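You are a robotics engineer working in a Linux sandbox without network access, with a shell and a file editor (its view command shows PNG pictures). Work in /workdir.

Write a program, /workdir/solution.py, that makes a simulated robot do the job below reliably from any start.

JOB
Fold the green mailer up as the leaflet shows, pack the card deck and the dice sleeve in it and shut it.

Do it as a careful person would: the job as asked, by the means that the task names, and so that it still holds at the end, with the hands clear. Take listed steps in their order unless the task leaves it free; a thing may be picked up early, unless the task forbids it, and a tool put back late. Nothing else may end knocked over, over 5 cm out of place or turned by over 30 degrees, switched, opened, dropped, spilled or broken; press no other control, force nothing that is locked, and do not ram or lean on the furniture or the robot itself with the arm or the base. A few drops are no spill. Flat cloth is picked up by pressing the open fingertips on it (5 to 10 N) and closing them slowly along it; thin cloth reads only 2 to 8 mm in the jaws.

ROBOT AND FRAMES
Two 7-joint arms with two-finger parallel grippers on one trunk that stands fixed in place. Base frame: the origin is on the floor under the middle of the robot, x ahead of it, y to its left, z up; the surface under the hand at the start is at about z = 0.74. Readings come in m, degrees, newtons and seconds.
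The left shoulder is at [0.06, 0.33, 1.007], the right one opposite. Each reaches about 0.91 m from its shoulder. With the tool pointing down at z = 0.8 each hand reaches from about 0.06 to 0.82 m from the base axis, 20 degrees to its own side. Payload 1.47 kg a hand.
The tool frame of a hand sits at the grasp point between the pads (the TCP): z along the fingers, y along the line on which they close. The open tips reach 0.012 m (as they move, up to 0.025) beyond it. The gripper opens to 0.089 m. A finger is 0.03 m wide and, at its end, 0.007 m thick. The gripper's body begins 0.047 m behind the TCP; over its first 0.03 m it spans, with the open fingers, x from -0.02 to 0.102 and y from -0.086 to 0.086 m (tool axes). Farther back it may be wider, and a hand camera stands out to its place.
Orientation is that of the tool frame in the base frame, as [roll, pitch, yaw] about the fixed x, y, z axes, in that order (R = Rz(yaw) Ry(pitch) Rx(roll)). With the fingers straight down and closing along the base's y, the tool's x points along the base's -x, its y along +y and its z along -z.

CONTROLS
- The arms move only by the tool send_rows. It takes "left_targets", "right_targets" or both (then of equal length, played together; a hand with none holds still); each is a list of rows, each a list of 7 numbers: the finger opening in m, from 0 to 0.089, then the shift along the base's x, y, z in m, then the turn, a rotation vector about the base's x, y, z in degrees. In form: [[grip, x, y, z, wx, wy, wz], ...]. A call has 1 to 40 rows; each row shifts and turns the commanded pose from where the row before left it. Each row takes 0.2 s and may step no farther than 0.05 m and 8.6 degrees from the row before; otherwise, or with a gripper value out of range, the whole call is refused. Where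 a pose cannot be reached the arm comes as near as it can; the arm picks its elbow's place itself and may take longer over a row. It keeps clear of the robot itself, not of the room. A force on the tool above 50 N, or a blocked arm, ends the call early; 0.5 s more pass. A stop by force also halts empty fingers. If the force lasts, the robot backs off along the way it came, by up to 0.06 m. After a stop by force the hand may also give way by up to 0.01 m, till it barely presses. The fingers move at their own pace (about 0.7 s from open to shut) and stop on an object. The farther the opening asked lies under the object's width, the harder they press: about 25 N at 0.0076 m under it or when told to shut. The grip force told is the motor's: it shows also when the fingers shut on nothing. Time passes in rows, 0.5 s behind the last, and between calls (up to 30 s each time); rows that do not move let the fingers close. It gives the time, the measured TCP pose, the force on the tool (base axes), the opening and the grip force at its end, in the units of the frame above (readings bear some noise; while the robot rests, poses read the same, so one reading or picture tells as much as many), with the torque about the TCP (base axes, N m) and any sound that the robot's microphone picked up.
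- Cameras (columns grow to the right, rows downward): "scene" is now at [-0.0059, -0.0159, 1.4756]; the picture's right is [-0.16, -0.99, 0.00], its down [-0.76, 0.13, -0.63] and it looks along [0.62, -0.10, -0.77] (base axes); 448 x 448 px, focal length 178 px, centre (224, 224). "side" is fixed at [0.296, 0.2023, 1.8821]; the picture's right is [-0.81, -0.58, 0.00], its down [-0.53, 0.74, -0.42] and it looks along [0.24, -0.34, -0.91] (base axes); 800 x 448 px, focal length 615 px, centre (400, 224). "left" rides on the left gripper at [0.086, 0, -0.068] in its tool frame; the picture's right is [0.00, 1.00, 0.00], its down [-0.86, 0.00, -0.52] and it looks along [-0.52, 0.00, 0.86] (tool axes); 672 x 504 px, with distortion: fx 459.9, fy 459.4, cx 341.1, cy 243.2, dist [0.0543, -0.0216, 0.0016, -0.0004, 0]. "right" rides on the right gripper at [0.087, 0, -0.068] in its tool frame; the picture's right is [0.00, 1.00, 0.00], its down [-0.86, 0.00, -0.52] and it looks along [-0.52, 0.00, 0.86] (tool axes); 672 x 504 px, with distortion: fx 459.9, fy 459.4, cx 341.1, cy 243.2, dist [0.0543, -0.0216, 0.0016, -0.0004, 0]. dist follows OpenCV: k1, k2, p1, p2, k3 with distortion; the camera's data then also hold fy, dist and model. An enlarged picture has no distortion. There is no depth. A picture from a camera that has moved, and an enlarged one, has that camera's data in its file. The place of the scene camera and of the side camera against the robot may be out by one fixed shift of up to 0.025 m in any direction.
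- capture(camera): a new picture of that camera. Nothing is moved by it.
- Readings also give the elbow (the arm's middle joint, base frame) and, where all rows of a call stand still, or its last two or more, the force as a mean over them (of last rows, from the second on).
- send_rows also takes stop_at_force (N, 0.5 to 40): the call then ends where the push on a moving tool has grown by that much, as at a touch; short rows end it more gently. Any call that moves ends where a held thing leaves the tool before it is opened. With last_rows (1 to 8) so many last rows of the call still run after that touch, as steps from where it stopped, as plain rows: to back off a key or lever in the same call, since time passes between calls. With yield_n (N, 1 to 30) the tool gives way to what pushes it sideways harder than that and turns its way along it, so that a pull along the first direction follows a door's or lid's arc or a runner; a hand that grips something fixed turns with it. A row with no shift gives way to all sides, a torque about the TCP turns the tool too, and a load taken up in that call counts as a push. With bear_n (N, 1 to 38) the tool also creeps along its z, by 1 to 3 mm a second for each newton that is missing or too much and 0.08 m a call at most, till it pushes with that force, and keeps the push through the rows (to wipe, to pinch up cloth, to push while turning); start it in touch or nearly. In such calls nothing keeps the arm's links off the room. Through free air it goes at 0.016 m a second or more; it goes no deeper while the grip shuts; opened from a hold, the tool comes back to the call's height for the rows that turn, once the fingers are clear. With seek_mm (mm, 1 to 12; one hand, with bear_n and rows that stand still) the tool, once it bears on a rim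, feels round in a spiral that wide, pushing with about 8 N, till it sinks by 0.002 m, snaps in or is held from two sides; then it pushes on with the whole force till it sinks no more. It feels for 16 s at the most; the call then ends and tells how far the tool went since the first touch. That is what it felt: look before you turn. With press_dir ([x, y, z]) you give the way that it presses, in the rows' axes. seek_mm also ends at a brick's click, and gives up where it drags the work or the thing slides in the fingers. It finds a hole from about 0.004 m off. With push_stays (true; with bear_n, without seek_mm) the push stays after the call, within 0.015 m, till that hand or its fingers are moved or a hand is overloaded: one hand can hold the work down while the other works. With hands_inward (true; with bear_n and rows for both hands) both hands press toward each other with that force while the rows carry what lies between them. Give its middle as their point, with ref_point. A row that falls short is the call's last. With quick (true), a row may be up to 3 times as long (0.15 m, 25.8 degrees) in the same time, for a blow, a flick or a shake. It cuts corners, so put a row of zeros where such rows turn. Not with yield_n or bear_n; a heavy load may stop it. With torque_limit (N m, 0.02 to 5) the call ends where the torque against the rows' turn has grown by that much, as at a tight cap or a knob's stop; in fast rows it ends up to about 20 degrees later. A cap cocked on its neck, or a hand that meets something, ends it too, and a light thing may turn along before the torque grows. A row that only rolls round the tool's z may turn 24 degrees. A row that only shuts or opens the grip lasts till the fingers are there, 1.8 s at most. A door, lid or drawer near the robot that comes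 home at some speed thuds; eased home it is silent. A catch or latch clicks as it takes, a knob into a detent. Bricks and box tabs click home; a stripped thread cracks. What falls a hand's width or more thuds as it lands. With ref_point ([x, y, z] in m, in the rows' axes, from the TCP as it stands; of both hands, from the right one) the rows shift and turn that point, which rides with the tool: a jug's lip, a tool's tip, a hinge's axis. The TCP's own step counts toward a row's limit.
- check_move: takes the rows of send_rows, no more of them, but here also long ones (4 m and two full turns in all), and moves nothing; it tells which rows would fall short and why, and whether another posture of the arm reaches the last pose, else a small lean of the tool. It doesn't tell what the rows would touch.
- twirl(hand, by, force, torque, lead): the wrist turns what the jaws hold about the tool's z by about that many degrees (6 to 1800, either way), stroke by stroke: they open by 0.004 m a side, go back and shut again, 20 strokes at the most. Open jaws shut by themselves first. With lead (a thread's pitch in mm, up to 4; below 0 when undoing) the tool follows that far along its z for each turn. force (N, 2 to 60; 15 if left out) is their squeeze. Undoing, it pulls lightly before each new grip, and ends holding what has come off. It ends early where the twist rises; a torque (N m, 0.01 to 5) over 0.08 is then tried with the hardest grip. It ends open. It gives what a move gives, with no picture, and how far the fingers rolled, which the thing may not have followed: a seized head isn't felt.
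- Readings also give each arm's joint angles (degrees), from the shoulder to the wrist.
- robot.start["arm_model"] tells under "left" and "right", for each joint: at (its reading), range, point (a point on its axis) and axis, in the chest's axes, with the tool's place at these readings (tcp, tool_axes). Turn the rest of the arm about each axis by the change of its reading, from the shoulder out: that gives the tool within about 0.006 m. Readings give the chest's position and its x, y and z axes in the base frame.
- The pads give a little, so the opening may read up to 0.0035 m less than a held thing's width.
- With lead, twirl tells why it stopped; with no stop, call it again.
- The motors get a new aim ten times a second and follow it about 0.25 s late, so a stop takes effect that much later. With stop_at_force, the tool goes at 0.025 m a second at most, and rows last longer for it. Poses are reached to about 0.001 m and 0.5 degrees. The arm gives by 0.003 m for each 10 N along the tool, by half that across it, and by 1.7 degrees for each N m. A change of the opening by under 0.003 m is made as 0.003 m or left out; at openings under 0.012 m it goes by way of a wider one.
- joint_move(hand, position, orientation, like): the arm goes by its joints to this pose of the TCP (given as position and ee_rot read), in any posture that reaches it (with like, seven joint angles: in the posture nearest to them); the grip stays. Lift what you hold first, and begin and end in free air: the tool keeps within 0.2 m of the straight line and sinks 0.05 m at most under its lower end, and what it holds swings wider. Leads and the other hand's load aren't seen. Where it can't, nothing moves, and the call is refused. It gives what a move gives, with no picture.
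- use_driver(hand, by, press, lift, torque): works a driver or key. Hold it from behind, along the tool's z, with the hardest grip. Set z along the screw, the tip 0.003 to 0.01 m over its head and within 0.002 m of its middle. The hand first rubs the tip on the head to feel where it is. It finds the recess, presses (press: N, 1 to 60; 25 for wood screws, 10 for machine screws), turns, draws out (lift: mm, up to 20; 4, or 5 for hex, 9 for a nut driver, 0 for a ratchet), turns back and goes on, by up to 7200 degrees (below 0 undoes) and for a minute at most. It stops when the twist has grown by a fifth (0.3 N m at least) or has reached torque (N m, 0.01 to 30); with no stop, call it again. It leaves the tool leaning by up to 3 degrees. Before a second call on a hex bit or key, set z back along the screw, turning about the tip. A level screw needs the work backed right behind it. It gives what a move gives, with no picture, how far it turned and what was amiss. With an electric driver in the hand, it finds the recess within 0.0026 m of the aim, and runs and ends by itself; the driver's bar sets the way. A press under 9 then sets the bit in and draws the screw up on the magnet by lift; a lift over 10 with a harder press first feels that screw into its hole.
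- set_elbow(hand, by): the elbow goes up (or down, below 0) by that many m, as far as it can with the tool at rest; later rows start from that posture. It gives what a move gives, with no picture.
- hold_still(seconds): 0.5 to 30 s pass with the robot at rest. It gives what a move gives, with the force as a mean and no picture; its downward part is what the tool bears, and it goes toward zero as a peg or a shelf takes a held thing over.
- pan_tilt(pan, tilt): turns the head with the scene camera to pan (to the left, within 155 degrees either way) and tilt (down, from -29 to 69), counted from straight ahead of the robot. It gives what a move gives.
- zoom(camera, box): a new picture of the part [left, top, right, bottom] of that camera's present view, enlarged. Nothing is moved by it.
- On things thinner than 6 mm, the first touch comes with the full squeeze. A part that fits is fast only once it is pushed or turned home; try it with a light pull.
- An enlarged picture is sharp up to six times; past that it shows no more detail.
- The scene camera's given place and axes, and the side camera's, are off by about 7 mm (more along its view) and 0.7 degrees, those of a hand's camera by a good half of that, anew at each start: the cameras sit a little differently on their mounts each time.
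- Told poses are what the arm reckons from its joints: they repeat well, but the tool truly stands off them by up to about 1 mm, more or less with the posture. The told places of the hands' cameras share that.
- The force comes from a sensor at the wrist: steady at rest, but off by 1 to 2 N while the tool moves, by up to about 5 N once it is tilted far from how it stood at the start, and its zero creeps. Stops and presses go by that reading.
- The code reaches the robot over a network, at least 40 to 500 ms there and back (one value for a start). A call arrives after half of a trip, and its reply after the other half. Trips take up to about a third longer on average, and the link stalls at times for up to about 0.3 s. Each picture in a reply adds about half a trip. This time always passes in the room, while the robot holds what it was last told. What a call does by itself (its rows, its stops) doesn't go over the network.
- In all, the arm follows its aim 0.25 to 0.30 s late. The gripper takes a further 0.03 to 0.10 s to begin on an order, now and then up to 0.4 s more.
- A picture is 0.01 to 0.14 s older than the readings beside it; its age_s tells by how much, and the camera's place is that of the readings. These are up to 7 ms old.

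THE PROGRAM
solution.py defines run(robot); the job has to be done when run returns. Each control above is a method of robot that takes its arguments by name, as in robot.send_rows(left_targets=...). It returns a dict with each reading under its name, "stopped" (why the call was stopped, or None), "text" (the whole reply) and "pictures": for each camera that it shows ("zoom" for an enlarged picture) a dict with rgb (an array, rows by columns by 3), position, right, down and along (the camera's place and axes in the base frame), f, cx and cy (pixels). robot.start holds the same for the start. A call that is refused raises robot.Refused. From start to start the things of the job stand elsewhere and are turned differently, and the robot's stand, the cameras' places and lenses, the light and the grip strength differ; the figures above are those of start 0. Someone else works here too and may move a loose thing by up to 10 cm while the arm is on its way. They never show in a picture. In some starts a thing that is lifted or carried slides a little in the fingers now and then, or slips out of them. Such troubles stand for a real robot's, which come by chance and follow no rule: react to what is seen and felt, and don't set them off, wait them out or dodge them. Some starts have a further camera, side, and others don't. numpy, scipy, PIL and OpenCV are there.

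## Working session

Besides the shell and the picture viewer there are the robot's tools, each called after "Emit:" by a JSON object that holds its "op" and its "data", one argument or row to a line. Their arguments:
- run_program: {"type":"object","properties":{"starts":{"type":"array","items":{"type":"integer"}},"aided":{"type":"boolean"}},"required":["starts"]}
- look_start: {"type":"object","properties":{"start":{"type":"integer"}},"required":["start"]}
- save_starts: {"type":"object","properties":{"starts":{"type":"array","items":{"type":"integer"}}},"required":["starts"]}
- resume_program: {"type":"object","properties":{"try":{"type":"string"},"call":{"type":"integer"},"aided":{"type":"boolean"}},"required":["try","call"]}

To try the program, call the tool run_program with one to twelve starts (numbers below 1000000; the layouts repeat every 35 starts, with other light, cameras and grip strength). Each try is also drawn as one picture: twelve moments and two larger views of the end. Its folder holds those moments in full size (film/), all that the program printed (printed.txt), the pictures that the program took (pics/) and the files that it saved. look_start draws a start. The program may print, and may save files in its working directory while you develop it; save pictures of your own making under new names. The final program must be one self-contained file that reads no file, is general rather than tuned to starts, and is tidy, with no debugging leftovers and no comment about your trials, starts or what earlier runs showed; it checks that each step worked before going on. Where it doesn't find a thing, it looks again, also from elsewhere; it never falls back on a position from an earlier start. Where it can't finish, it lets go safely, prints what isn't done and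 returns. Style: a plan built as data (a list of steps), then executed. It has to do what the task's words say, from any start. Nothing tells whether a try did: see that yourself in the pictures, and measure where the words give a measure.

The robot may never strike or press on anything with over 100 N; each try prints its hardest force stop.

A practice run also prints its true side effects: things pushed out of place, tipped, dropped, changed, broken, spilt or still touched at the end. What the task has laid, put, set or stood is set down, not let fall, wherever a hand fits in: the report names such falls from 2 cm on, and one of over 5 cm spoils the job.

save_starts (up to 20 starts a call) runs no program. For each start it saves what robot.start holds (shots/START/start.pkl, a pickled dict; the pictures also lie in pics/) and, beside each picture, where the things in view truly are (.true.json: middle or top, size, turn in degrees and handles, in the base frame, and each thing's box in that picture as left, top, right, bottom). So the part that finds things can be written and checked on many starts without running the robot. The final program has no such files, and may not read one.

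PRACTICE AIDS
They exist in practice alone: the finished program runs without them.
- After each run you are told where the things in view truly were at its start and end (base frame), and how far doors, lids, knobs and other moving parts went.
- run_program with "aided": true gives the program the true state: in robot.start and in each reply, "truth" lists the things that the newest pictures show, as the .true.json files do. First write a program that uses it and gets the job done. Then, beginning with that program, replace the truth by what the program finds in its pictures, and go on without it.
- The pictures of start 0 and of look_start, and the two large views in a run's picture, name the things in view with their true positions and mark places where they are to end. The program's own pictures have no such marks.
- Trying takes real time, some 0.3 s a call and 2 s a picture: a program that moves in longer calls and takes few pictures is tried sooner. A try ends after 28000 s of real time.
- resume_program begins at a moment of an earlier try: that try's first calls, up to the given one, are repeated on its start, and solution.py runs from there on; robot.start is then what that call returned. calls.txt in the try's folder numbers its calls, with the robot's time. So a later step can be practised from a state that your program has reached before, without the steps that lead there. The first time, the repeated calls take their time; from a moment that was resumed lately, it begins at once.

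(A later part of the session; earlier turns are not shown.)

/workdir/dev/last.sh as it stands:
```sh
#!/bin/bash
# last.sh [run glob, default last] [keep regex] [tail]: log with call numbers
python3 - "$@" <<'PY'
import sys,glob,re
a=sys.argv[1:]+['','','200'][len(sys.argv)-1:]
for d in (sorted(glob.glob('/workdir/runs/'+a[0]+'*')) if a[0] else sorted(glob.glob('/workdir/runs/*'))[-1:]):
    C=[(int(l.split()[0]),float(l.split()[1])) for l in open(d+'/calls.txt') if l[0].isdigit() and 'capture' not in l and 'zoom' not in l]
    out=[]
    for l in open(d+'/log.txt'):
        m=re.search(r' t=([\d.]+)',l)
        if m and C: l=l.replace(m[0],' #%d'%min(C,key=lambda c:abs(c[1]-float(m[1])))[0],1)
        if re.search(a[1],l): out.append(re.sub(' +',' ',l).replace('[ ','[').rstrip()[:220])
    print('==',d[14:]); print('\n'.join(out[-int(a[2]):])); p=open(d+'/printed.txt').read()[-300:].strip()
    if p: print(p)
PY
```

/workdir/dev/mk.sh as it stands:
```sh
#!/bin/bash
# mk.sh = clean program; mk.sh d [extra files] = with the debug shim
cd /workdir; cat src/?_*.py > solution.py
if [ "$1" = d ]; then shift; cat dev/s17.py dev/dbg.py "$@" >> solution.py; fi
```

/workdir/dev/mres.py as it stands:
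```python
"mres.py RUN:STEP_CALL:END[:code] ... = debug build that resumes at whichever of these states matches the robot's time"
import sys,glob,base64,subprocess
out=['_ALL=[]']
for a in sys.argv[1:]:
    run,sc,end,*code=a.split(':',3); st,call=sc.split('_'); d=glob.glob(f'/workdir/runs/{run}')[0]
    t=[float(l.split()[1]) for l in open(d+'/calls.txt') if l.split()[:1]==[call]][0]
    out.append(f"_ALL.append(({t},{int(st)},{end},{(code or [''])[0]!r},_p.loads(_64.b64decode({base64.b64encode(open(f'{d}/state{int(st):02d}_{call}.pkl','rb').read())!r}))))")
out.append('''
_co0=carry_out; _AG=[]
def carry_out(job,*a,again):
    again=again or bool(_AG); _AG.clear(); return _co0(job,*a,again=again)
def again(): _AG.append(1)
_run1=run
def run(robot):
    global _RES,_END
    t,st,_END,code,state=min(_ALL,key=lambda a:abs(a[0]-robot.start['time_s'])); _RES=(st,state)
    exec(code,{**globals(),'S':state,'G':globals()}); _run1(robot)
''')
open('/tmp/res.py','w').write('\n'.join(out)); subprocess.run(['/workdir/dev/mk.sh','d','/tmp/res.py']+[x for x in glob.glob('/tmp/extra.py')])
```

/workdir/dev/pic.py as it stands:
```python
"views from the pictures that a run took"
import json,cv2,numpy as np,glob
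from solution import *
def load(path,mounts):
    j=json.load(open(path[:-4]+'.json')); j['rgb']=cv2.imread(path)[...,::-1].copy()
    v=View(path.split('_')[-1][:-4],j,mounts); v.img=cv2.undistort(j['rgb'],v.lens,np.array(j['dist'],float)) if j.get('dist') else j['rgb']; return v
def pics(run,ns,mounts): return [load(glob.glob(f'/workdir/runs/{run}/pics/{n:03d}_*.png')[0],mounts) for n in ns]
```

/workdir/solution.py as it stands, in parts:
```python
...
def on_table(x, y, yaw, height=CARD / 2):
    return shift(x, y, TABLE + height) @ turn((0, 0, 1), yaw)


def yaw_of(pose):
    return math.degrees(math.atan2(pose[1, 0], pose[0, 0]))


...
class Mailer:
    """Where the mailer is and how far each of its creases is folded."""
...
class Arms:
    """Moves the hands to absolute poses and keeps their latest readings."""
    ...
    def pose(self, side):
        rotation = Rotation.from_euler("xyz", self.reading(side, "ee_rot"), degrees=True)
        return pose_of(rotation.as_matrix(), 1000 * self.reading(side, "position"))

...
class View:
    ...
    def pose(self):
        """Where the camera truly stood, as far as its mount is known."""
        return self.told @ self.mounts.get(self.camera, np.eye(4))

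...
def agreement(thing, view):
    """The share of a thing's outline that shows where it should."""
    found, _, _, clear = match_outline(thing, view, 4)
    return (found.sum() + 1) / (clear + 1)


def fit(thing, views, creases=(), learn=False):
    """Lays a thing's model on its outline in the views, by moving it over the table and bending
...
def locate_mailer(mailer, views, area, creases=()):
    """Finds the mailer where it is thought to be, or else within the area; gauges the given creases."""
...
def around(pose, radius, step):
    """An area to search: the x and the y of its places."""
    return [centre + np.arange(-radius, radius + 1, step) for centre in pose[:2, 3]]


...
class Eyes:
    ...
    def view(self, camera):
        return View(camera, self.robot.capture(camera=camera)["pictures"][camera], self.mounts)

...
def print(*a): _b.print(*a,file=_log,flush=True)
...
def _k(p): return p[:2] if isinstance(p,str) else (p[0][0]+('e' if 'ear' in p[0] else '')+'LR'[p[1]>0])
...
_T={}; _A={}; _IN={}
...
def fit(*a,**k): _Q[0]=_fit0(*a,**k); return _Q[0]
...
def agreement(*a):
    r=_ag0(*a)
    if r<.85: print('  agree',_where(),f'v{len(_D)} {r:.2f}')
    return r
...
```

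View /tmp/s.png

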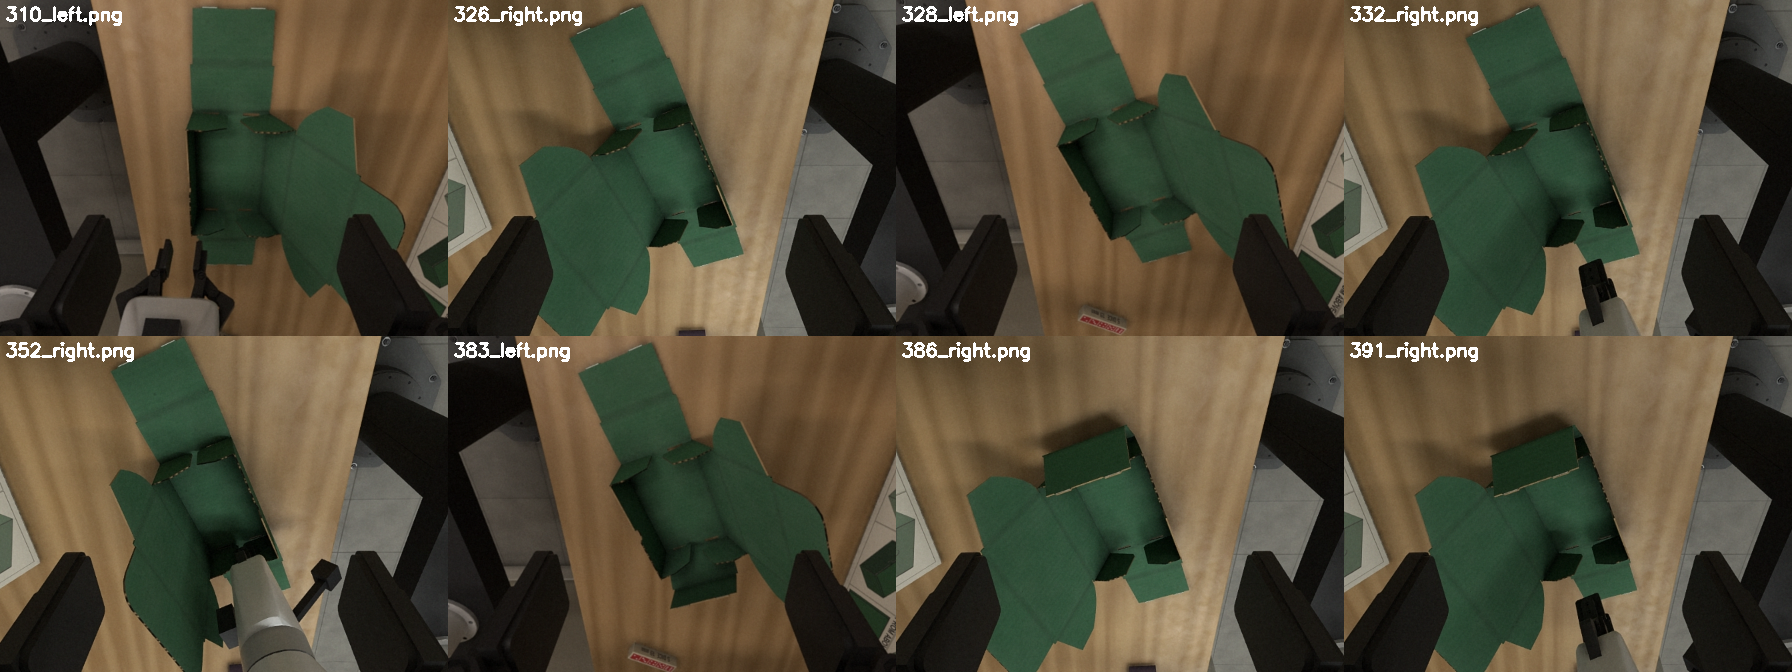

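Emit:
{"op": "run_program", "data": {
  "starts": [209,205],
  "aided": true
}}

```text
start 209: the program ran to its end; ended at 840 s after 390 calls; force stops 0; side effects: none; picture: runs/069_start209/film.png
truly, at the start (base frame, m): green mailer middle [0.464, -0.162, 0.741], turned -106.0 degrees; card deck middle [0.508, 0.196, 0.749], turned -178.0 degrees; green mailer inside top [0.468, -0.163, 0.742], turned -106.0 degrees; dice sleeve middle [0.627, -0.363, 0.752], turned -30.0 degrees; green mailer right inner wall middle [0.411, -0.343, 0.741], turned to 0.0 degrees (shut 90.0, open 0.0); green mailer right wall top middle [0.42, -0.311, 0.741], turned to 0.0 degrees (shut 90.0, open 0.0); green mailer right outer wall middle [0.43, -0.279, 0.741], turned to -0.0 degrees (shut 90.0, open 0.0); green mailer right back ear middle [0.512, -0.293, 0.741], turned to 0.0 degrees (shut 90.0, open 0.0); green mailer right front ear middle [0.353, -0.246, 0.741], turned to -0.0 degrees (shut 90.0, open 0.0); green mailer right lid wing middle [0.596, -0.311, 0.741], turned to -0.0 degrees (shut 90.0, open 0.0); green mailer back wall middle [0.545, -0.186, 0.741], turned to -0.0 degrees (shut 90.0, open 0.0); green mailer front wall middle [0.383, -0.138, 0.741], turned to 0.0 degrees (shut 90.0, open 0.0); green mailer left front ear middle [0.416, -0.031, 0.741], turned to -0.0 degrees (shut 90.0, open 0.0); green mailer left inner wall middle [0.516, 0.019, 0.741], turned to -0.0 degrees (shut 90.0, open 0.0); green mailer left wall top middle [0.507, -0.013, 0.741], turned to -0.0 degrees (shut 90.0, open 0.0); green mailer left outer wall middle [0.498, -0.045, 0.741], turned to -0.0 degrees (shut 90.0, open 0.0)
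truly, at the end (base frame, m): green mailer middle [0.511, 0.07, 0.741], turned -112.0 degrees; card deck middle [0.471, 0.408, 0.749], turned -179.0 degrees; green mailer inside top [0.514, 0.069, 0.742], turned -112.0 degrees; dice sleeve middle [0.461, -0.447, 0.751], turned -31.0 degrees; green mailer right lid wing middle [0.52, -0.048, 0.856], turned to 0.1 degrees (shut 90.0, open 0.0); green mailer left lid wing middle [0.599, 0.148, 0.856], turned to 1.1 degrees (shut 90.0, open 0.0); green mailer tuck flap middle [0.56, 0.05, 0.936], turned to 0.0 degrees (shut 90.0, open 0.0); green mailer left wall top middle [0.544, 0.152, 0.803], turned to 88.5 degrees (shut 90.0, open 0.0); green mailer right wall top middle [0.477, -0.012, 0.803], turned to 89.3 degrees (shut 90.0, open 0.0); green mailer lid middle [0.56, 0.05, 0.855], turned to -0.3 degrees (shut 90.0, open 0.0); green mailer left front ear middle [0.516, 0.164, 0.771], turned to 89.5 degrees (shut 90.0, open 0.0); green mailer right back ear middle [0.505, -0.023, 0.77], turned to 89.5 degrees (shut 90.0, open 0.0); green mailer left outer wall middle [0.545, 0.154, 0.772], turned to 89.6 degrees (shut 90.0, open 0.0); green mailer right outer wall middle [0.477, -0.014, 0.772], turned to 89.6 degrees (shut 90.0, open 0.0); green mailer left inner wall middle [0.543, 0.15, 0.773], turned to 91.9 degrees (shut 90.0, open 0.0); green mailer right inner wall middle [0.478, -0.01, 0.773], turned to 91.1 degrees (shut 90.0, open 0.0)
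truly, parts that move: green mailer right inner wall turns from 90 (shut) to 0 (open) degrees: 0 at the start, 0 to 95.6 on the way, 91.1 at the end; green mailer right wall top turns from 90 (shut) to 0 (open) degrees: 0 at the start, 0 to 103.3 on the way, 89.3 at the end; green mailer right outer wall turns from 90 (shut) to 0 (open) degrees: -0 at the start, -0 to 90.5 on the way, 89.6 at the end; green mailer right back ear turns from 90 (shut) to 0 (open) degrees: 0 at the start, -34.9 to 155.2 on the way, 89.5 at the end; green mailer right front ear turns from 90 (shut) to 0 (open) degrees: -0 at the start, -9.8 to 165.7 on the way, 89.5 at the end; green mailer right lid wing turns from 90 (shut) to 0 (open) degrees: -0 at the start, -0 to 0.1 on the way, 0.1 at the end; green mailer back wall turns from 90 (shut) to 0 (open) degrees: -0 at the start, -0.8 to 145.5 on the way, 90.3 at the end; green mailer front wall turns from 90 (shut) to 0 (open) degrees: 0 at the start, 0 to 145.7 on the way, 89.2 at the end

start 205: the program ran to its end; ended at 818 s after 381 calls; force stops 0; side effects: none; picture: runs/069_start205/film.png
truly, at the start (base frame, m): green mailer middle [0.419, -0.191, 0.741], turned -106.0 degrees; card deck middle [0.479, 0.141, 0.749], turned -82.0 degrees; green mailer inside top [0.423, -0.192, 0.742], turned -106.0 degrees; dice sleeve middle [0.427, -0.475, 0.751], turned 43.0 degrees; green mailer left inner wall middle [0.472, -0.01, 0.741], turned to 0.0 degrees (shut 90.0, open 0.0); green mailer left front ear middle [0.371, -0.06, 0.741], turned to -0.0 degrees (shut 90.0, open 0.0); green mailer right inner wall middle [0.366, -0.371, 0.741], turned to 0.0 degrees (shut 90.0, open 0.0); green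 mailer left wall top middle [0.463, -0.042, 0.741], turned to 0.0 degrees (shut 90.0, open 0.0); green mailer right back ear middle [0.467, -0.322, 0.741], turned to 0.0 degrees (shut 90.0, open 0.0); green mailer left outer wall middle [0.453, -0.074, 0.741], turned to -0.0 degrees (shut 90.0, open 0.0); green mailer right lid wing middle [0.551, -0.34, 0.741], turned to 0.0 degrees (shut 90.0, open 0.0); green mailer right wall top middle [0.375, -0.34, 0.741], turned to 0.0 degrees (shut 90.0, open 0.0); green mailer right outer wall middle [0.385, -0.308, 0.741], turned to -0.0 degrees (shut 90.0, open 0.0); green mailer left back ear middle [0.53, -0.107, 0.741], turned to 0.0 degrees (shut 90.0, open 0.0); green mailer front wall middle [0.338, -0.167, 0.741], turned to 0.0 degrees (shut 90.0, open 0.0); green mailer right front ear middle [0.308, -0.275, 0.741], turned to -0.0 degrees (shut 90.0, open 0.0)
truly, at the end (base frame, m): green mailer middle [0.511, 0.071, 0.741], turned -112.0 degrees; card deck middle [0.476, 0.412, 0.749], turned -82.0 degrees; green mailer inside top [0.515, 0.07, 0.742], turned -112.0 degrees; dice sleeve middle [0.427, -0.475, 0.751], turned 43.0 degrees; green mailer right lid wing middle [0.521, -0.047, 0.856], turned to 0.0 degrees (shut 90.0, open 0.0); green mailer left lid wing middle [0.599, 0.15, 0.856], turned to 0.7 degrees (shut 90.0, open 0.0); green mailer tuck flap middle [0.56, 0.051, 0.936], turned to -0.0 degrees (shut 90.0, open 0.0); green mailer right wall top middle [0.478, -0.011, 0.803], turned to 88.3 degrees (shut 90.0, open 0.0); green mailer left wall top middle [0.544, 0.153, 0.803], turned to 88.2 degrees (shut 90.0, open 0.0); leaflet middle [0.806, -0.258, 0.873], turned -104.0 degrees; green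 mailer lid middle [0.56, 0.051, 0.855], turned to -0.3 degrees (shut 90.0, open 0.0); green mailer left front ear middle [0.516, 0.165, 0.771], turned to 89.5 degrees (shut 90.0, open 0.0); green mailer right back ear middle [0.506, -0.022, 0.77], turned to 89.5 degrees (shut 90.0, open 0.0); green mailer right outer wall middle [0.477, -0.013, 0.772], turned to 89.6 degrees (shut 90.0, open 0.0); green mailer left outer wall middle [0.545, 0.156, 0.772], turned to 89.6 degrees (shut 90.0, open 0.0); green mailer right inner wall middle [0.479, -0.009, 0.773], turned to 92.1 degrees (shut 90.0, open 0.0)
truly, parts that move: green mailer left inner wall turns from 90 (shut) to 0 (open) degrees: 0 at the start, 0 to 105.5 on the way, 92.2 at the end; green mailer left front ear turns from 90 (shut) to 0 (open) degrees: -0 at the start, -10.2 to 165.6 on the way, 89.5 at the end; green mailer right inner wall turns from 90 (shut) to 0 (open) degrees: 0 at the start, 0 to 106.7 on the way, 92.1 at the end; green mailer left wall top turns from 90 (shut) to 0 (open) degrees: 0 at the start, 0 to 103.4 on the way, 88.2 at the end; green mailer right back ear turns from 90 (shut) to 0 (open) degrees: 0 at the start, -34.8 to 154.2 on the way, 89.5 at the end; green mailer left outer wall turns from 90 (shut) to 0 (open) degrees: -0 at the start, -0.1 to 90.4 on the way, 89.6 at the end; green mailer right lid wing turns from 90 (shut) to 0 (open) degrees: 0 at the start, 0 to 0 on the way, 0 at the end; green mailer right wall top turns from 90 (shut) to 0 (open) degrees: 0 at the start, 0 to 103.3 on the way, 88.3 at the end
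```

```bash
cd /workdir; ls runs/068_start209/pics | grep png | tr '\n' ' '; echo; grep -n capture runs/068_start209/calls.txt | awk '{print $1,$2}' | sed 's/^[0-9]*://' | tr '\n' ';'; echo; dev/last.sh 069_start209 'look|STEP|roll_side' 75 | cut -c1-200 | sed -n '1,200p' | grep -n -E "STEP|look|curl|gather" | cut -c1-190 | sed -n 1,48p
```

```text
000_left.png 000_right.png 000_scene.png 000_side.png 006_scene.png 008_left.png 011_right.png 015_scene.png 021_left.png 046_left.png 048_right.png 052_scene.png 058_left.png 077_scene.png 083_right.png 085_right.png 103_right.png 107_left.png 120_left.png 125_right.png 138_left.png 142_right.png 146_left.png 148_left.png 150_left.png 154_right.png 156_right.png 158_right.png 161_left.png 163_right.png 166_left.png 200_left.png 203_right.png 207_right.png 214_right.png 239_right.png 243_left.png 247_right.png 270_right.png 275_left.png 279_left.png 302_left.png 306_right.png 310_left.png 326_right.png 328_left.png 332_right.png 352_right.png 383_left.png 386_right.png 391_right.png 
5 10.4;7 15.2;9 16.9;12 24.8;17 35.5;36 68.7;38 71.3;41 77.8;46 88.7;61 116.7;66 124.5;68 126.6;83 153.7;86 157.6;97 182.8;101 189.6;112 211.8;116 218.4;119 224.7;121 227.3;123 232.9;126 240.7;128 244.1;130 249.7;132 255.5;134 261.2;137 265.9;165 366.2;168 370.1;172 377.4;178 386.0;201 437.3;205 445.1;209 452.4;230 514.8;234 520.7;238 528.4;259 588.5;263 594.6;267 601.8;282 625.5;284 628.0;288 639.2;307 680.5;336 746.9;339 750.8;343 763.9;
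3:glide:707<curl_flap<gather_flap<roll_side:1118 #282 |l e=0,0,0 F=0,0,0 g=2.0 dbox=1,2,1,-0 oL=8 fr=87
4:curl_flap:1051<gather_flap<roll_side:1118 #283 |r e=-1,0,1 F=0,0,-1 g=0.0 dbox=1,2,-0,-0 oL=8 fr=87
5:curl_flap:1052<gather_flap<roll_side:1118 #284 |r e=-1,0,1 F=1,0,-1 g=0.0 dbox=1,2,1,-0 oL=8 oR=5 fr=87
6:glide:707<curl_flap<gather_flap<roll_side:1118 #285 |l e=0,0,0 F=0,0,0 g=2.0 dbox=0,2,1,-0 iR=7 rR=8 fr=87 oR=16
7:curl_flap:1054<gather_flap<roll_side:1118 #286 |r e=-1,0,1 F=0,0,0 g=0.0 dbox=1,3,0,1 iR=3 rR=4 oR=86 fr=87
8:curl_flap:1056<gather_flap<roll_side:1118 #287 |r e=1,-1,5 F=1,-3,6 g=0.0 dbox=0,4,0,1 rR=48 iR=7 fr=87
9:curl_flap:1057<gather_flap<roll_side:1118 #288 |r e=0,1,3 F=0,0,4 g=0.0 dbox=0,3,0,1 rR=103 iR=13 feR=93 beR=95 fr=87
10:curl_flap:1058<gather_flap<roll_side:1118 #289 |r e=-1,-1,1 F=0,0,0 g=0.0 dbox=0,2,0,-0 iR=4 rR=76
11:curl_flap:1059<gather_flap<roll_side:1118 #290 |r e=-1,0,1 F=0,0,0 g=63.1 dbox=0,2,0,-0 rR=86 iR=5 oR=79 fr=87
12:curl_flap:1060<gather_flap<roll_side:1118 #291 |r e=-1,0,0 F=0,0,0 g=52.4 dbox=0,2,0,-0 rR=93 iR=7 oR=84 fr=87
13:gather_flap<roll_side:1118 #292 |r e=-1,0,1 F=1,0,0 g=43.6 dbox=0,2,0,-0 rR=93 iR=7 oR=87 fr=87
14:gather_flap<roll_side:1118 #293 |r e=-1,0,1 F=0,0,1 g=43.6 dbox=0,2,0,-0 rR=96 iR=10 fr=87
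15:gather_flap<roll_side:1118 #294 |r e=-1,0,1 F=0,0,1 g=40.7 dbox=0,2,0,-0 rR=94 iR=30 fr=87
16:gather_flap<roll_side:1118 #295 |r e=-1,0,1 F=0,0,1 g=30.8 dbox=0,2,0,-0 rR=103 iR=40 fr=87
17:gather_flap<roll_side:1118 #296 |r e=-1,0,1 F=0,0,1 g=22.0 dbox=0,2,0,-0 rR=103 iR=56 fr=87
27: look v42 q=0.88 err=0.2,0.1,0.5 fr=88/87 ba=92/90 oR=90/90
28:STEP 10 roll_side call=316
41: look roll_side:1103 v45 q=0.92 err=0.2,-0.3,0.6 fr=89/88 ba=91/90
48: look roll_side:1105 v47 q=0.93 err=-0.0,1.0,0.3 fr=90/88 ba=91/90
50:glide:707<curl_flap<gather_flap<roll_side:1118 #351 |r e=0,0,0 F=0,0,0 g=6.4 dbox=0,-1,-0,-0
51:curl_flap:1051<gather_flap<roll_side:1118 #352 |l e=0,0,0 F=0,0,-1 g=0.0 dbox=0,-1,-0,-0
52:curl_flap:1052<gather_flap<roll_side:1118 #353 |l e=0,0,0 F=0,1,-1 g=0.0 dbox=0,-1,-0,-0 iL=3 rL=3 oL=6
53:glide:707<curl_flap<gather_flap<roll_side:1118 #354 |r e=0,0,0 F=0,0,0 g=6.4 dbox=1,-1,2,-0 iL=8 rL=8 oL=16
54:curl_flap:1054<gather_flap<roll_side:1118 #355 |l e=-1,0,1 F=0,1,-1 g=0.0 dbox=1,-1,0,-0 iL=3 rL=4 oL=87
55:curl_flap:1056<gather_flap<roll_side:1118 #356 |l e=0,0,4 F=0,1,4 g=0.0 dbox=0,-3,0,-0 rL=69 iL=7
56:curl_flap:1057<gather_flap<roll_side:1118 #357 |l e=0,-1,3 F=0,0,3 g=0.0 dbox=1,-2,0,-0 rL=103 iL=10
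57:curl_flap:1058<gather_flap<roll_side:1118 #358 |l e=0,0,1 F=0,0,0 g=0.0 dbox=1,-1,0,-0 iL=4 rL=76
58:curl_flap:1059<gather_flap<roll_side:1118 #359 |l e=-1,0,1 F=0,0,0 g=62.5 dbox=1,-1,0,-0 rL=86 iL=6 oL=78
59:curl_flap:1060<gather_flap<roll_side:1118 #360 |l e=0,0,1 F=1,1,2 g=51.7 dbox=0,-2,0,-0 iL=12 oL=78
60:gather_flap<roll_side:1118 #361 |l e=-1,0,1 F=0,0,0 g=44.0 dbox=0,-1,0,-0 iL=13 oL=87
61:gather_flap<roll_side:1118 #362 |l e=0,0,1 F=0,0,1 g=44.0 dbox=0,-1,0,-0 rL=94 iL=13 oL=87
62:gather_flap<roll_side:1118 #363 |l e=0,0,1 F=0,-1,0 g=40.7 dbox=1,-1,0,-0 rL=101 iL=21
63:gather_flap<roll_side:1118 #364 |l e=-1,0,2 F=0,-1,1 g=31.9 dbox=0,-1,0,-0 rL=102 iL=39
64:gather_flap<roll_side:1118 #365 |l e=-1,0,1 F=0,0,1 g=20.5 dbox=0,-2,0,-0 rL=102 iL=57
76: look v49 q=0.91 err=-0.5,0.3,0.4 fr=90/89 ba=91/90 oL=90/90
```

```bash
cd /workdir; cp dev/final_v2.py solution.py; cat > /tmp/c209.py <<'E'
from pic import *
import pickle,glob
np.set_printoptions(precision=1,suppress=True,linewidth=200)
R='068_start209'; M={}; m=Mailer(on_table(405,5,-91))
V=pics(R,(138,142),M); locate_mailer(m,V,around(m.pose,130,10))
V=pics(R,(146,148,150,154,156,158),M); print(fit(m,V,learn=True),m.pose[:2,3])
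def show(n): print(n,m.pose[:2,3],round(yaw_of(m.pose),1),{k:round(float(v)) for k,v in m.angle.items() if abs(v)>2})
m.pose=on_table(480,0,-90); m.angle.update(front=88,back=75)
E_=lambda s:[("front ear",s),("back ear",s)]
for ns,upd,cr in(((239,243),{},['back']),((270,275),{e:87 for e in E_(1)}|{'back':64},E_(1)),((302,306),{e:87 for e in E_(-1)}|{'back':64},E_(-1)),((326,328),'mv',[]),((352,),{'back':91,'lid':0,'front':90,('front ear',-1):90,('back ear',-1):90},[])):
    if upd=='mv': m.pose=on_table(510,-70,-68)
    else: m.angle.update(upd)
    V=pics(R,ns,M); print(locate_mailer(m,V,around(m.pose,130,10),cr),[round(agreement(m,v),2) for v in V],end=' '); show(ns)
S=pickle.load(open(glob.glob('runs/069_start209/state09_*')[0],'rb'))
S['things']['mailer'].update(pose=m.pose,angle=dict(m.angle)); S['eyes']['mounts']=M; S['aim']=None; S['holds']={-1:'floor'}; S['grip']={-1:0,1:89}; S['call']=307; S['A']={}
pickle.dump(S,open('runs/068_start209/state09_307.pkl','wb'))
V=pics(R,(383,386),M); print(locate_mailer(m,V,around(m.pose,130,10),[('outer',1)]),end=' '); show('retry')
E
dev/py /tmp/c209.py
```

```text
0.978161965423112 [402.2   1.2]
True [np.float64(0.94), np.float64(0.94)] (239, 243) [484.2   2.9] -91.3 {'front': 87, 'back': 77}
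True [np.float64(0.97), np.float64(0.99)] (270, 275) [484.8   3.6] -90.9 {'front': 87, 'back': 63, ('front ear', 1): 90, ('back ear', 1): 92}
True [np.float64(0.97), np.float64(0.96)] (302, 306) [486.    3.5] -91.3 {'front': 88, 'back': 65, ('front ear', -1): 94, ('back ear', -1): 90, ('front ear', 1): 90, ('back ear', 1): 92}
True [np.float64(0.86), np.float64(0.99)] (326, 328) [507.8 -63.6] -68.3 {'front': 89, 'back': 65, ('front ear', -1): 94, ('back ear', -1): 90, ('front ear', 1): 90, ('back ear', 1): 92}
True [np.float64(0.98)] (352,) [514.3 -62.3] -67.9 {'front': 90, 'back': 91, ('front ear', -1): 90, ('back ear', -1): 90, ('front ear', 1): 90, ('back ear', 1): 92}
True retry [514.2 -62.2] -69.5 {'front': 84, 'back': 66, ('front ear', -1): 90, ('back ear', -1): 90, ('front ear', 1): 90, ('back ear', 1): 92, ('outer', 1): 58, ('inner', 1): 58}
```

```bash
cd /workdir; cat > /tmp/extra.py <<'E'
_pa0,_hs0=put_at,hold_side; _first=[1]
def put_at(*a):
    if not _first: _pa0(*a)
def hold_side(job,side):
    if not _first: return _hs0(job,side)
    _first.clear(); job.eyes.view('right'); print('TRUE',{_k(k):v for k,v in _A.items()},_T['green mailer'],job.arms.reply['text'][:900])
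_play1=Arms.play
def _play2(self,frames,**k):
    try: _play1(self,frames,**k)
    except Trouble: print('REPLY',self.reply['text'][:1500]); raise
Arms.play=_play2
TRIES=3
E
python3 dev/mres.py '068_start209:9_307:10'; tail -5 solution.py | cut -c1-100
```

```text
def _play2(self,frames,**k):
    try: _play1(self,frames,**k)
    except Trouble: print('REPLY',self.reply['text'][:1500]); raise
Arms.play=_play2
TRIES=3
```

Emit:
{"op": "resume_program", "data": {
  "try": "068_start209",
  "call": 307,
  "aided": true
}}

```text
start 209: the program ran to its end; ended at 909 s after 107 calls; force stops 0; side effects: none; picture: runs/070_start209/film.png
truly, at the start (base frame, m): green mailer middle [0.464, -0.162, 0.741], turned -106.0 degrees; card deck middle [0.508, 0.196, 0.749], turned -178.0 degrees; green mailer inside top [0.468, -0.163, 0.742], turned -106.0 degrees; dice sleeve middle [0.627, -0.363, 0.752], turned -30.0 degrees; green mailer right inner wall middle [0.411, -0.343, 0.741], turned to 0.0 degrees (shut 90.0, open 0.0); green mailer right wall top middle [0.42, -0.311, 0.741], turned to 0.0 degrees (shut 90.0, open 0.0); green mailer right outer wall middle [0.43, -0.279, 0.741], turned to -0.0 degrees (shut 90.0, open 0.0); green mailer right back ear middle [0.512, -0.293, 0.741], turned to 0.0 degrees (shut 90.0, open 0.0); green mailer right front ear middle [0.353, -0.246, 0.741], turned to -0.0 degrees (shut 90.0, open 0.0); green mailer right lid wing middle [0.596, -0.311, 0.741], turned to -0.0 degrees (shut 90.0, open 0.0); green mailer back wall middle [0.545, -0.186, 0.741], turned to -0.0 degrees (shut 90.0, open 0.0); green mailer front wall middle [0.383, -0.138, 0.741], turned to 0.0 degrees (shut 90.0, open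 0.0); green mailer left front ear middle [0.416, -0.031, 0.741], turned to -0.0 degrees (shut 90.0, open 0.0); green mailer left inner wall middle [0.516, 0.019, 0.741], turned to -0.0 degrees (shut 90.0, open 0.0); green mailer left wall top middle [0.507, -0.013, 0.741], turned to -0.0 degrees (shut 90.0, open 0.0); green mailer left outer wall middle [0.498, -0.045, 0.741], turned to -0.0 degrees (shut 90.0, open 0.0)
truly, at the end (base frame, m): green mailer middle [0.513, -0.06, 0.741], turned -67.0 degrees; card deck middle [0.47, 0.41, 0.749], turned -177.0 degrees; green mailer inside top [0.517, -0.059, 0.742], turned -67.0 degrees; dice sleeve middle [0.462, -0.448, 0.751], turned -31.0 degrees; green mailer left lid wing middle [0.524, 0.059, 0.856], turned to 1.2 degrees (shut 90.0, open 0.0); green mailer tuck flap middle [0.566, -0.038, 0.936], turned to -0.0 degrees (shut 90.0, open 0.0); green mailer right lid wing middle [0.606, -0.136, 0.856], turned to -0.4 degrees (shut 90.0, open 0.0); green mailer right wall top middle [0.548, -0.142, 0.803], turned to 88.2 degrees (shut 90.0, open 0.0); green mailer left inner wall middle [0.441, 0.113, 0.743], turned to 1.1 degrees (shut 90.0, open 0.0); green mailer lid middle [0.565, -0.039, 0.855], turned to 1.2 degrees (shut 90.0, open 0.0); green mailer right front ear middle [0.518, -0.154, 0.772], turned to 89.5 degrees (shut 90.0, open 0.0); green mailer left back ear middle [0.508, 0.033, 0.771], turned to 90.1 degrees (shut 90.0, open 0.0); green mailer left wall top middle [0.453, 0.083, 0.742], turned to 1.0 degrees (shut 90.0, open 0.0); green mailer right outer wall middle [0.548, -0.144, 0.772], turned to 89.6 degrees (shut 90.0, open 0.0); green mailer right inner wall middle [0.546, -0.139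, 0.773], turned to 91.1 degrees (shut 90.0, open 0.0); green mailer left outer wall middle [0.466, 0.052, 0.741], turned to 0.4 degrees (shut 90.0, open 0.0)
truly, parts that move: green mailer right inner wall turns from 90 (shut) to 0 (open) degrees: 0 at the start, 0 to 106.6 on the way, 91.1 at the end; green mailer right wall top turns from 90 (shut) to 0 (open) degrees: 0 at the start, 0 to 88.2 on the way, 88.2 at the end; green mailer right outer wall turns from 90 (shut) to 0 (open) degrees: -0 at the start, -0.2 to 103.6 on the way, 89.6 at the end; green mailer right back ear turns from 90 (shut) to 0 (open) degrees: 0 at the start, -34.5 to 153.2 on the way, 89.5 at the end; green mailer right front ear turns from 90 (shut) to 0 (open) degrees: -0 at the start, -10.3 to 172 on the way, 89.5 at the end; green mailer right lid wing turns from 90 (shut) to 0 (open) degrees: -0 at the start, -0.6 to 0.2 on the way, -0.4 at the end; green mailer back wall turns from 90 (shut) to 0 (open) degrees: -0 at the start, -0.8 to 145.5 on the way, 88.2 at the end; green mailer front wall turns from 90 (shut) to 0 (open) degrees: 0 at the start, 0 to 146 on the way, 86.9 at the end
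```

```bash
cd /workdir; dev/last.sh 070 '' 200 | cut -c1-210 | sed -e 's/<gather_flap<roll_side:1118//' -e 's/<roll_side:[0-9]*//' | head -110; head -c 1500 runs/070_start209/log.txt
```

```text
== 070_start209
STEP 9 roll_side call=307
TRUE {'feL': 90.0, 'beL': 90.0, 'oL': 0.2, 'rL': 1.1, 'wL': 1.2, 'fr': 87.1, 'ba': 91.1, 'iL': 1.2, 'li': -0.4, 'feR': 89.8, 'beR': 90.5, 'tu': -0.0} {'name': 'green mailer', 'centre': [0.513, -0.062, 0.741], '
 look roll_side:1105 v2 q=0.94 err=-0.9,-0.8,0.5 fr=90/87 ba=92/91
_play2:1703<swing #312 |r e=-1,0,-1 F=1,0,-1 g=0.0 dbox=1,1,0,-1 fr=87
_play2:1703<glide<curl_flap #313 |l e=1,1,1 F=0,0,0 g=2.0 dbox=0,-0,-0,-2 oL=8 fr=86 ba=78
_play2:1703<curl_flap #314 |r e=0,0,1 F=0,0,-1 g=0.0 dbox=0,-0,-0,-2 oL=8 fr=86 ba=78
_play2:1703<curl_flap #315 |r e=-1,0,1 F=0,0,-1 g=0.0 dbox=0,-0,1,-2 oL=8 rR=3 oR=5 fr=86 ba=78
_play2:1703<glide<curl_flap #316 |l e=1,0,1 F=-1,0,1 g=2.0 dbox=-0,1,1,-2 iR=7 rR=8 oR=16 fr=86 ba=78
_play2:1703<curl_flap #317 |r e=-1,1,1 F=1,0,-1 g=0.0 dbox=2,2,0,0 iR=3 rR=4 oR=86 fr=86
_play2:1703<curl_flap #318 |r e=1,-2,5 F=1,-3,6 g=0.0 dbox=1,4,0,0 iR=8 rR=21 oR=94 beR=107 feR=147 fr=86
_play2:1703<curl_flap #319 |r e=1,0,7 F=-1,-2,10 g=0.0 dbox=-0,6,0,0 rR=46 feL=93 iR=4 beL=94 oR=103 beR=139 feR=172 fr=84
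_play2:1703<curl_flap #320 |r e=0,0,2 F=1,-1,0 g=0.0 dbox=2,4,0,0 iR=6 rR=38 oR=104 feR=170 beR=139 fr=84
_play2:1703<curl_flap #321 |r e=-1,0,2 F=1,0,1 g=63.1 dbox=2,4,0,0 rR=52 iR=10 oR=98 feR=148 beR=124 fr=84
_play2:1703<curl_flap #322 |r e=0,0,2 F=2,-1,2 g=52.8 dbox=2,3,0,0 rR=62 iR=25 oR=98 feR=146 beR=122 fr=84
_play2:1703 #323 |r e=0,0,2 F=0,-1,2 g=44.4 dbox=2,3,0,0 rR=60 iR=30 oR=98 feR=146 beR=122 fr=84
_play2:1703 #324 |r e=0,1,3 F=-1,0,5 g=45.1 dbox=2,3,0,0 rR=56 iR=40 oR=98 feR=146 beR=122 fr=84
_play2:1703 #325 |r e=-1,7,9 F=-6,7,16 g=44.9 dbox=3,2,0,0 rR=42 iR=59 oR=98 feR=144 beR=121 fr=84 ba=77
Could not roll in the right side wall: the side flap is in the fingers' way
_play2:1703<relieve<stand_clear:776 #326 |r e=0,0,3 F=-2,-2,6 g=42.0 dbox=3,2,0,0 rR=43 iR=58 oR=97 feR=143 beR=120 fr=84 ba=77
_play2<stand_clear:778 #327 |r e=-1,-1,4 F=0,0,0 g=61.6 dbox=2,3,0,0 rR=52 iR=47 feR=108 beR=99 fr=84 ba=77
_play2<stand_clear:779 #328 |r e=0,0,1 F=0,0,0 g=61.6 dbox=2,3,0,0 iR=30 fr=84 rR=32 ba=77 feR=100
_play2:1703<relieve<stand_clear:776 #329 |l e=0,0,0 F=-1,0,1 g=2.0 dbox=2,2,0,-1 iR=30 fr=84 rR=32 ba=77 feR=100
_play2<stand_clear:778 #330 |l e=0,0,0 F=0,0,0 g=22.0 dbox=2,2,0,-1 iR=30 fr=84 rR=32 ba=77 feR=100
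_play2<stand_clear:779 #331 |l e=0,0,0 F=0,0,0 g=22.0 dbox=2,2,0,-1 iR=30 rR=32 feR=100 oR=57 fr=84
 look v7 q=0.96 err=-0.1,0.8,0.4 fr=84/84 ba=78/77 oR=57/57
STEP 9 roll_side call=348
_play2:1703<swing<hold_side<hold_side #351 |l e=1,0,0 F=-1,0,1 g=31.7 dbox=0,-1,0,-0 fr=84 ba=77 iR=30 feR=100
_play2:1703<swing<raise_back<hold_side<hold_side #355 |r e=0,0,2 F=1,0,0 g=23.5 dbox=0,-1,0,-0 iR=30 fr=84 ba=77 rR=32
_play2:1703<raise_back<hold_side<hold_side #356 |r e=0,0,0 F=1,0,0 g=23.5 dbox=0,-1,0,-0 iR=30 rR=32 oR=57 feR=100
_play2:1703<pinch<raise_back<hold_side<hold_side #357 |r e=0,0,0 F=1,0,-1 g=15.6 dbox=0,-1,0,-0 iR=30 rR=32 oR=57 feR=100
_play2:1703<pinch<raise_back<hold_side<hold_side #358 |r e=0,0,0 F=1,0,0 g=7.7 dbox=0,-1,0,-0 iR=30 rR=32 oR=57 feR=100
_play2:1703<pinch<raise_back<hold_side<hold_side #359 |r e=0,0,0 F=1,0,-1 g=2.0 dbox=0,-1,0,-0 iR=30 rR=32 oR=57 feR=100
_play2:1703<glide<raise_back<hold_side<hold_side #360 |r e=0,0,0 F=1,0,0 g=2.0 dbox=-2,0,0,-0 iR=30 rR=32 oR=57 feR=100
_play2:1703<hold_side<hold_side #361 |l e=0,0,1 F=0,0,1 g=31.9 dbox=-2,0,0,-0 iR=30 rR=32 oR=57
_play2:1703<hold_side<hold_side #362 |l e=0,0,0 F=0,0,0 g=31.7 dbox=-2,0,0,-0 iR=30 rR=32 fr=84
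_play2:1703<pinch<hold_side<hold_side #363 |l e=0,0,0 F=0,0,0 g=16.1 dbox=-2,0,0,-0 iR=30 rR=32 fr=84
_play2:1703<pinch<hold_side<hold_side #364 |l e=0,0,0 F=0,0,0 g=7.7 dbox=-2,0,0,-0 iR=30 rR=32 fr=84
_play2:1703<pinch<hold_side<hold_side #365 |l e=0,0,0 F=-1,0,0 g=2.0 dbox=-2,0,0,-0 iR=30 rR=32 fr=84
_play2:1703<let_go<hold_side<hold_side #366 |r e=0,0,0 F=1,0,-1 g=27.9 dbox=-1,0,0,1 iR=30 rR=32 fr=84
_play2:1703<let_go<hold_side<hold_side #367 |r e=0,1,-1 F=1,0,-1 g=27.9 dbox=0,0,0,1 fr=84 iR=30 rR=32
 look roll_side:1105 v9 q=0.98 err=-0.1,-0.9,-0.1 fr=90/84 ba=89/88
_play2:1703<swing #374 |r e=0,0,1 F=0,0,-1 g=0.0 dbox=-1,1,0,0 fr=84 iR=30 rR=32
_play2:1703 #375 |r e=0,0,0 F=0,0,-1 g=44.0 dbox=0,1,0,0 rR=32 iR=30 oR=57 fr=84
_play2:1703 #376 |r e=0,-1,0 F=1,0,0 g=44.0 dbox=-1,1,0,-1 rR=54 iR=46 feR=100
_play2:1703 #377 |r e=0,-1,1 F=0,0,0 g=44.0 dbox=0,1,0,0 rR=54 iR=49 feR=100
_play2:1703 #378 |r e=0,-1,0 F=0,0,1 g=44.0 dbox=0,1,0,0 rR=58 iR=52 feR=100
_play2:1703 #379 |r e=0,0,1 F=0,0,1 g=40.0 dbox=0,1,0,0 rR=65 iR=62 feR=98 fr=84
_play2:1703 #380 |r e=0,0,0 F=-1,0,0 g=31.2 dbox=0,1,0,0 rR=81 iR=64 fr=84
_play2:1703 #381 |r e=0,-1,1 F=0,0,1 g=22.4 dbox=0,1,0,0 iR=73 fr=84
_play2:1703<seat_tabs #382 |r e=0,-1,-1 F=0,0,-3 g=7.3 dbox=0,-0,5,0 rR=73 iR=107
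_play2:1703<seat_tabs #383 |r e=0,0,-1 F=-1,0,-4 g=7.7 dbox=1,-2,6,0 rR=72 iR=107
_play2:1703<pinch<seat_tabs #384 |r e=0,-1,-1 F=-1,0,-4 g=7.7 dbox=1,-2,6,0 rR=72 iR=107
_play2:1703<seat_tabs #385 |r e=1,0,3 F=-2,2,5 g=6.8 dbox=0,-0,0,0 rR=76 iR=104 fr=84
_play2:1703<seat_tabs #386 |r e=1,0,3 F=-1,2,6 g=6.4 dbox=1,-0,0,0 iR=102 rR=78 fr=84
_play2:1703<seat_tabs #387 |r e=2,0,3 F=-2,2,5 g=6.8 dbox=1,-0,0,0 iR=101 rR=80 fr=84
_play2:1703<seat_tabs #388 |r e=1,1,3 F=-1,2,6 g=6.4 dbox=0,-0,0,0 iR=100 rR=80 fr=84
_play2:1703<seat_tabs #389 |r e=2,1,7 F=-5,0,14 g=6.4 dbox=1,-0,0,0 iR=100 rR=81 fr=84
_play2:1703<relieve<seat_tabs #390 |r e=0,0,0 F=-3,2,2 g=6.4 dbox=1,-0,0,0 iR=99 rR=81 fr=84
_play2:1703<seat_tabs #391 |r e=0,0,0 F=0,0,0 g=20.5 dbox=0,1,0,0 iR=99 rR=80 fr=83
_play2:1703<seat_tabs #392 |r e=0,0,-1 F=0,0,0 g=20.5 dbox=0,1,0,0 rR=80 iR=99
_play2:1703<seat_tabs #393 |r e=0,-1,0 F=0,0,0 g=0.0 dbox=0,1,0,0 rR=80 iR=99
_play2:1703<seat_tabs #394 |r e=0,-1,-1 F=0,0,0 g=0.0 dbox=-1,1,0,0 rR=80 iR=99
_play2:1703<seat_tabs #395 |r e=0,-1,3 F=-3,-1,8 g=0.0 dbox=0,1,0,0 rR=85 iR=94
_play2:1703<seat_tabs #396 |r e=1,-1,6 F=-4,-1,13 g=0.0 dbox=0,1,0,0 rR=86 iR=93
_play2:1703<seat_tabs #397 |r e=2,-1,9 F=-7,-2,20 g=0.0 dbox=0,1,0,0
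_play2:1703<seat_tabs #398 |r e=2,-1,12 F=-8,-2,24 g=0.0 dbox=1,1,0,0 !! heard: click, click
_play2:1703<seat_tabs #399 |r e=0,-1,-1 F=0,-1,0 g=0.0 dbox=0,1,0,0 fr=84
_play2:1703<seat_tabs #400 |r e=1,0,0 F=0,0,0 g=0.0 dbox=0,1,0,0 fr=84
_play2<let_go:691 #401 |l e=0,0,0 F=0,0,0 g=27.9 dbox=-1,1,0,0 fr=87
_play2<let_go:693 #402 |l e=-1,1,-1 F=0,0,-1 g=27.9 dbox=-1,1,0,0 fr=87
 look v11 q=0.87 err=0.6,-0.2,-0.0 fr=87/87 ba=89/88 oR=90/90
The mailer is folded, packed and shut.
STEP 9 roll_side call=307
TRUE {'feL': 90.0, 'beL': 90.0, 'oL': 0.2, 'rL': 1.1, 'wL': 1.2, 'fr': 87.1, 'ba': 91.1, 'iL': 1.2, 'li': -0.4, 'feR': 89.8, 'beR': 90.5, 'tu': -0.0} {'name': 'green mailer', 'centre': [0.513, -0.062, 0.741], 'size': [0.181, 0.107, 0.002], 'yaw': -68.0, 'tilt': 0, 'foot_top_z': [0.74, 0.743]} taken
  look roll_side:1105 v2 q=0.94 err=-0.9,-0.8,0.5 fr=90/87 ba=92/91 
_play2:1703<swing<roll_side:1113 t=687.5 |r e=-1,0,-1 F=1,0,-1 g=0.0 dbox=1,1,0,-1 fr=87
_play2:1703<glide<curl_flap<gather_flap<roll_side:1118 t=688.9 |l e=1,1,1 F=0,0,0 g=2.0 dbox=0,-0,-0,-2 oL=8 fr=86 ba=78
_play2:1703<curl_flap<gather_flap<roll_side:1118 t=692.1 |r e=0,0,1 F=0,0,-1 g=0.0 dbox=0,-0,-0,-2 oL=8 fr=86 ba=78
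_play2:1703<curl_flap<gather_flap<roll_side:1118 t=693.5 |r e=-1,0,1 F=0,0,-1 g=0.0 dbox=0,-0,1,-2 oL=8 rR=3 oR=5 fr=86 ba=78
_play2:1703<glide<curl_flap<gather_flap<roll_side:1118 t=694.9 |l e=1,0,1 F=-1,0,1 g=2.0 dbox=-0,1,1,-2 iR=7 rR=8 oR=16 fr=86 ba=78
_play2:1703<curl_flap<gather_flap<roll_side:1118 t=699.1 |r e=-1,1,1 F=1,0,-1 g=0.0 dbox=2,2,0,0 iR=3 rR=4 oR=86 fr=86
_play2:1703<curl_flap<gather_flap<roll_side:1118 t=702.2 |r e=1,-2,5 F=1,-3,6 g=0.0 dbox=1,4,0,0 iR=8 rR=21 oR=94 beR=107 feR=147 fr=86
_play2:1703<curl_flap<gather_flap<roll_side:1118 t=705.0 |r e=1,0,7 F=-1,-2,10 g=0.0 dbox=-0,6,0,0 rR=46 feL=93 iR=4 beL=94 oR=103 beR=139 feR=172 fr=84
_play2:1703<curl_flap<gather_flap<roll_side:1118 t=707.0 |r e=0,0,2 F=1,-1,0 g=0.0 dbox=2,4,0,0 iR=6 rR=38 oR=104
```

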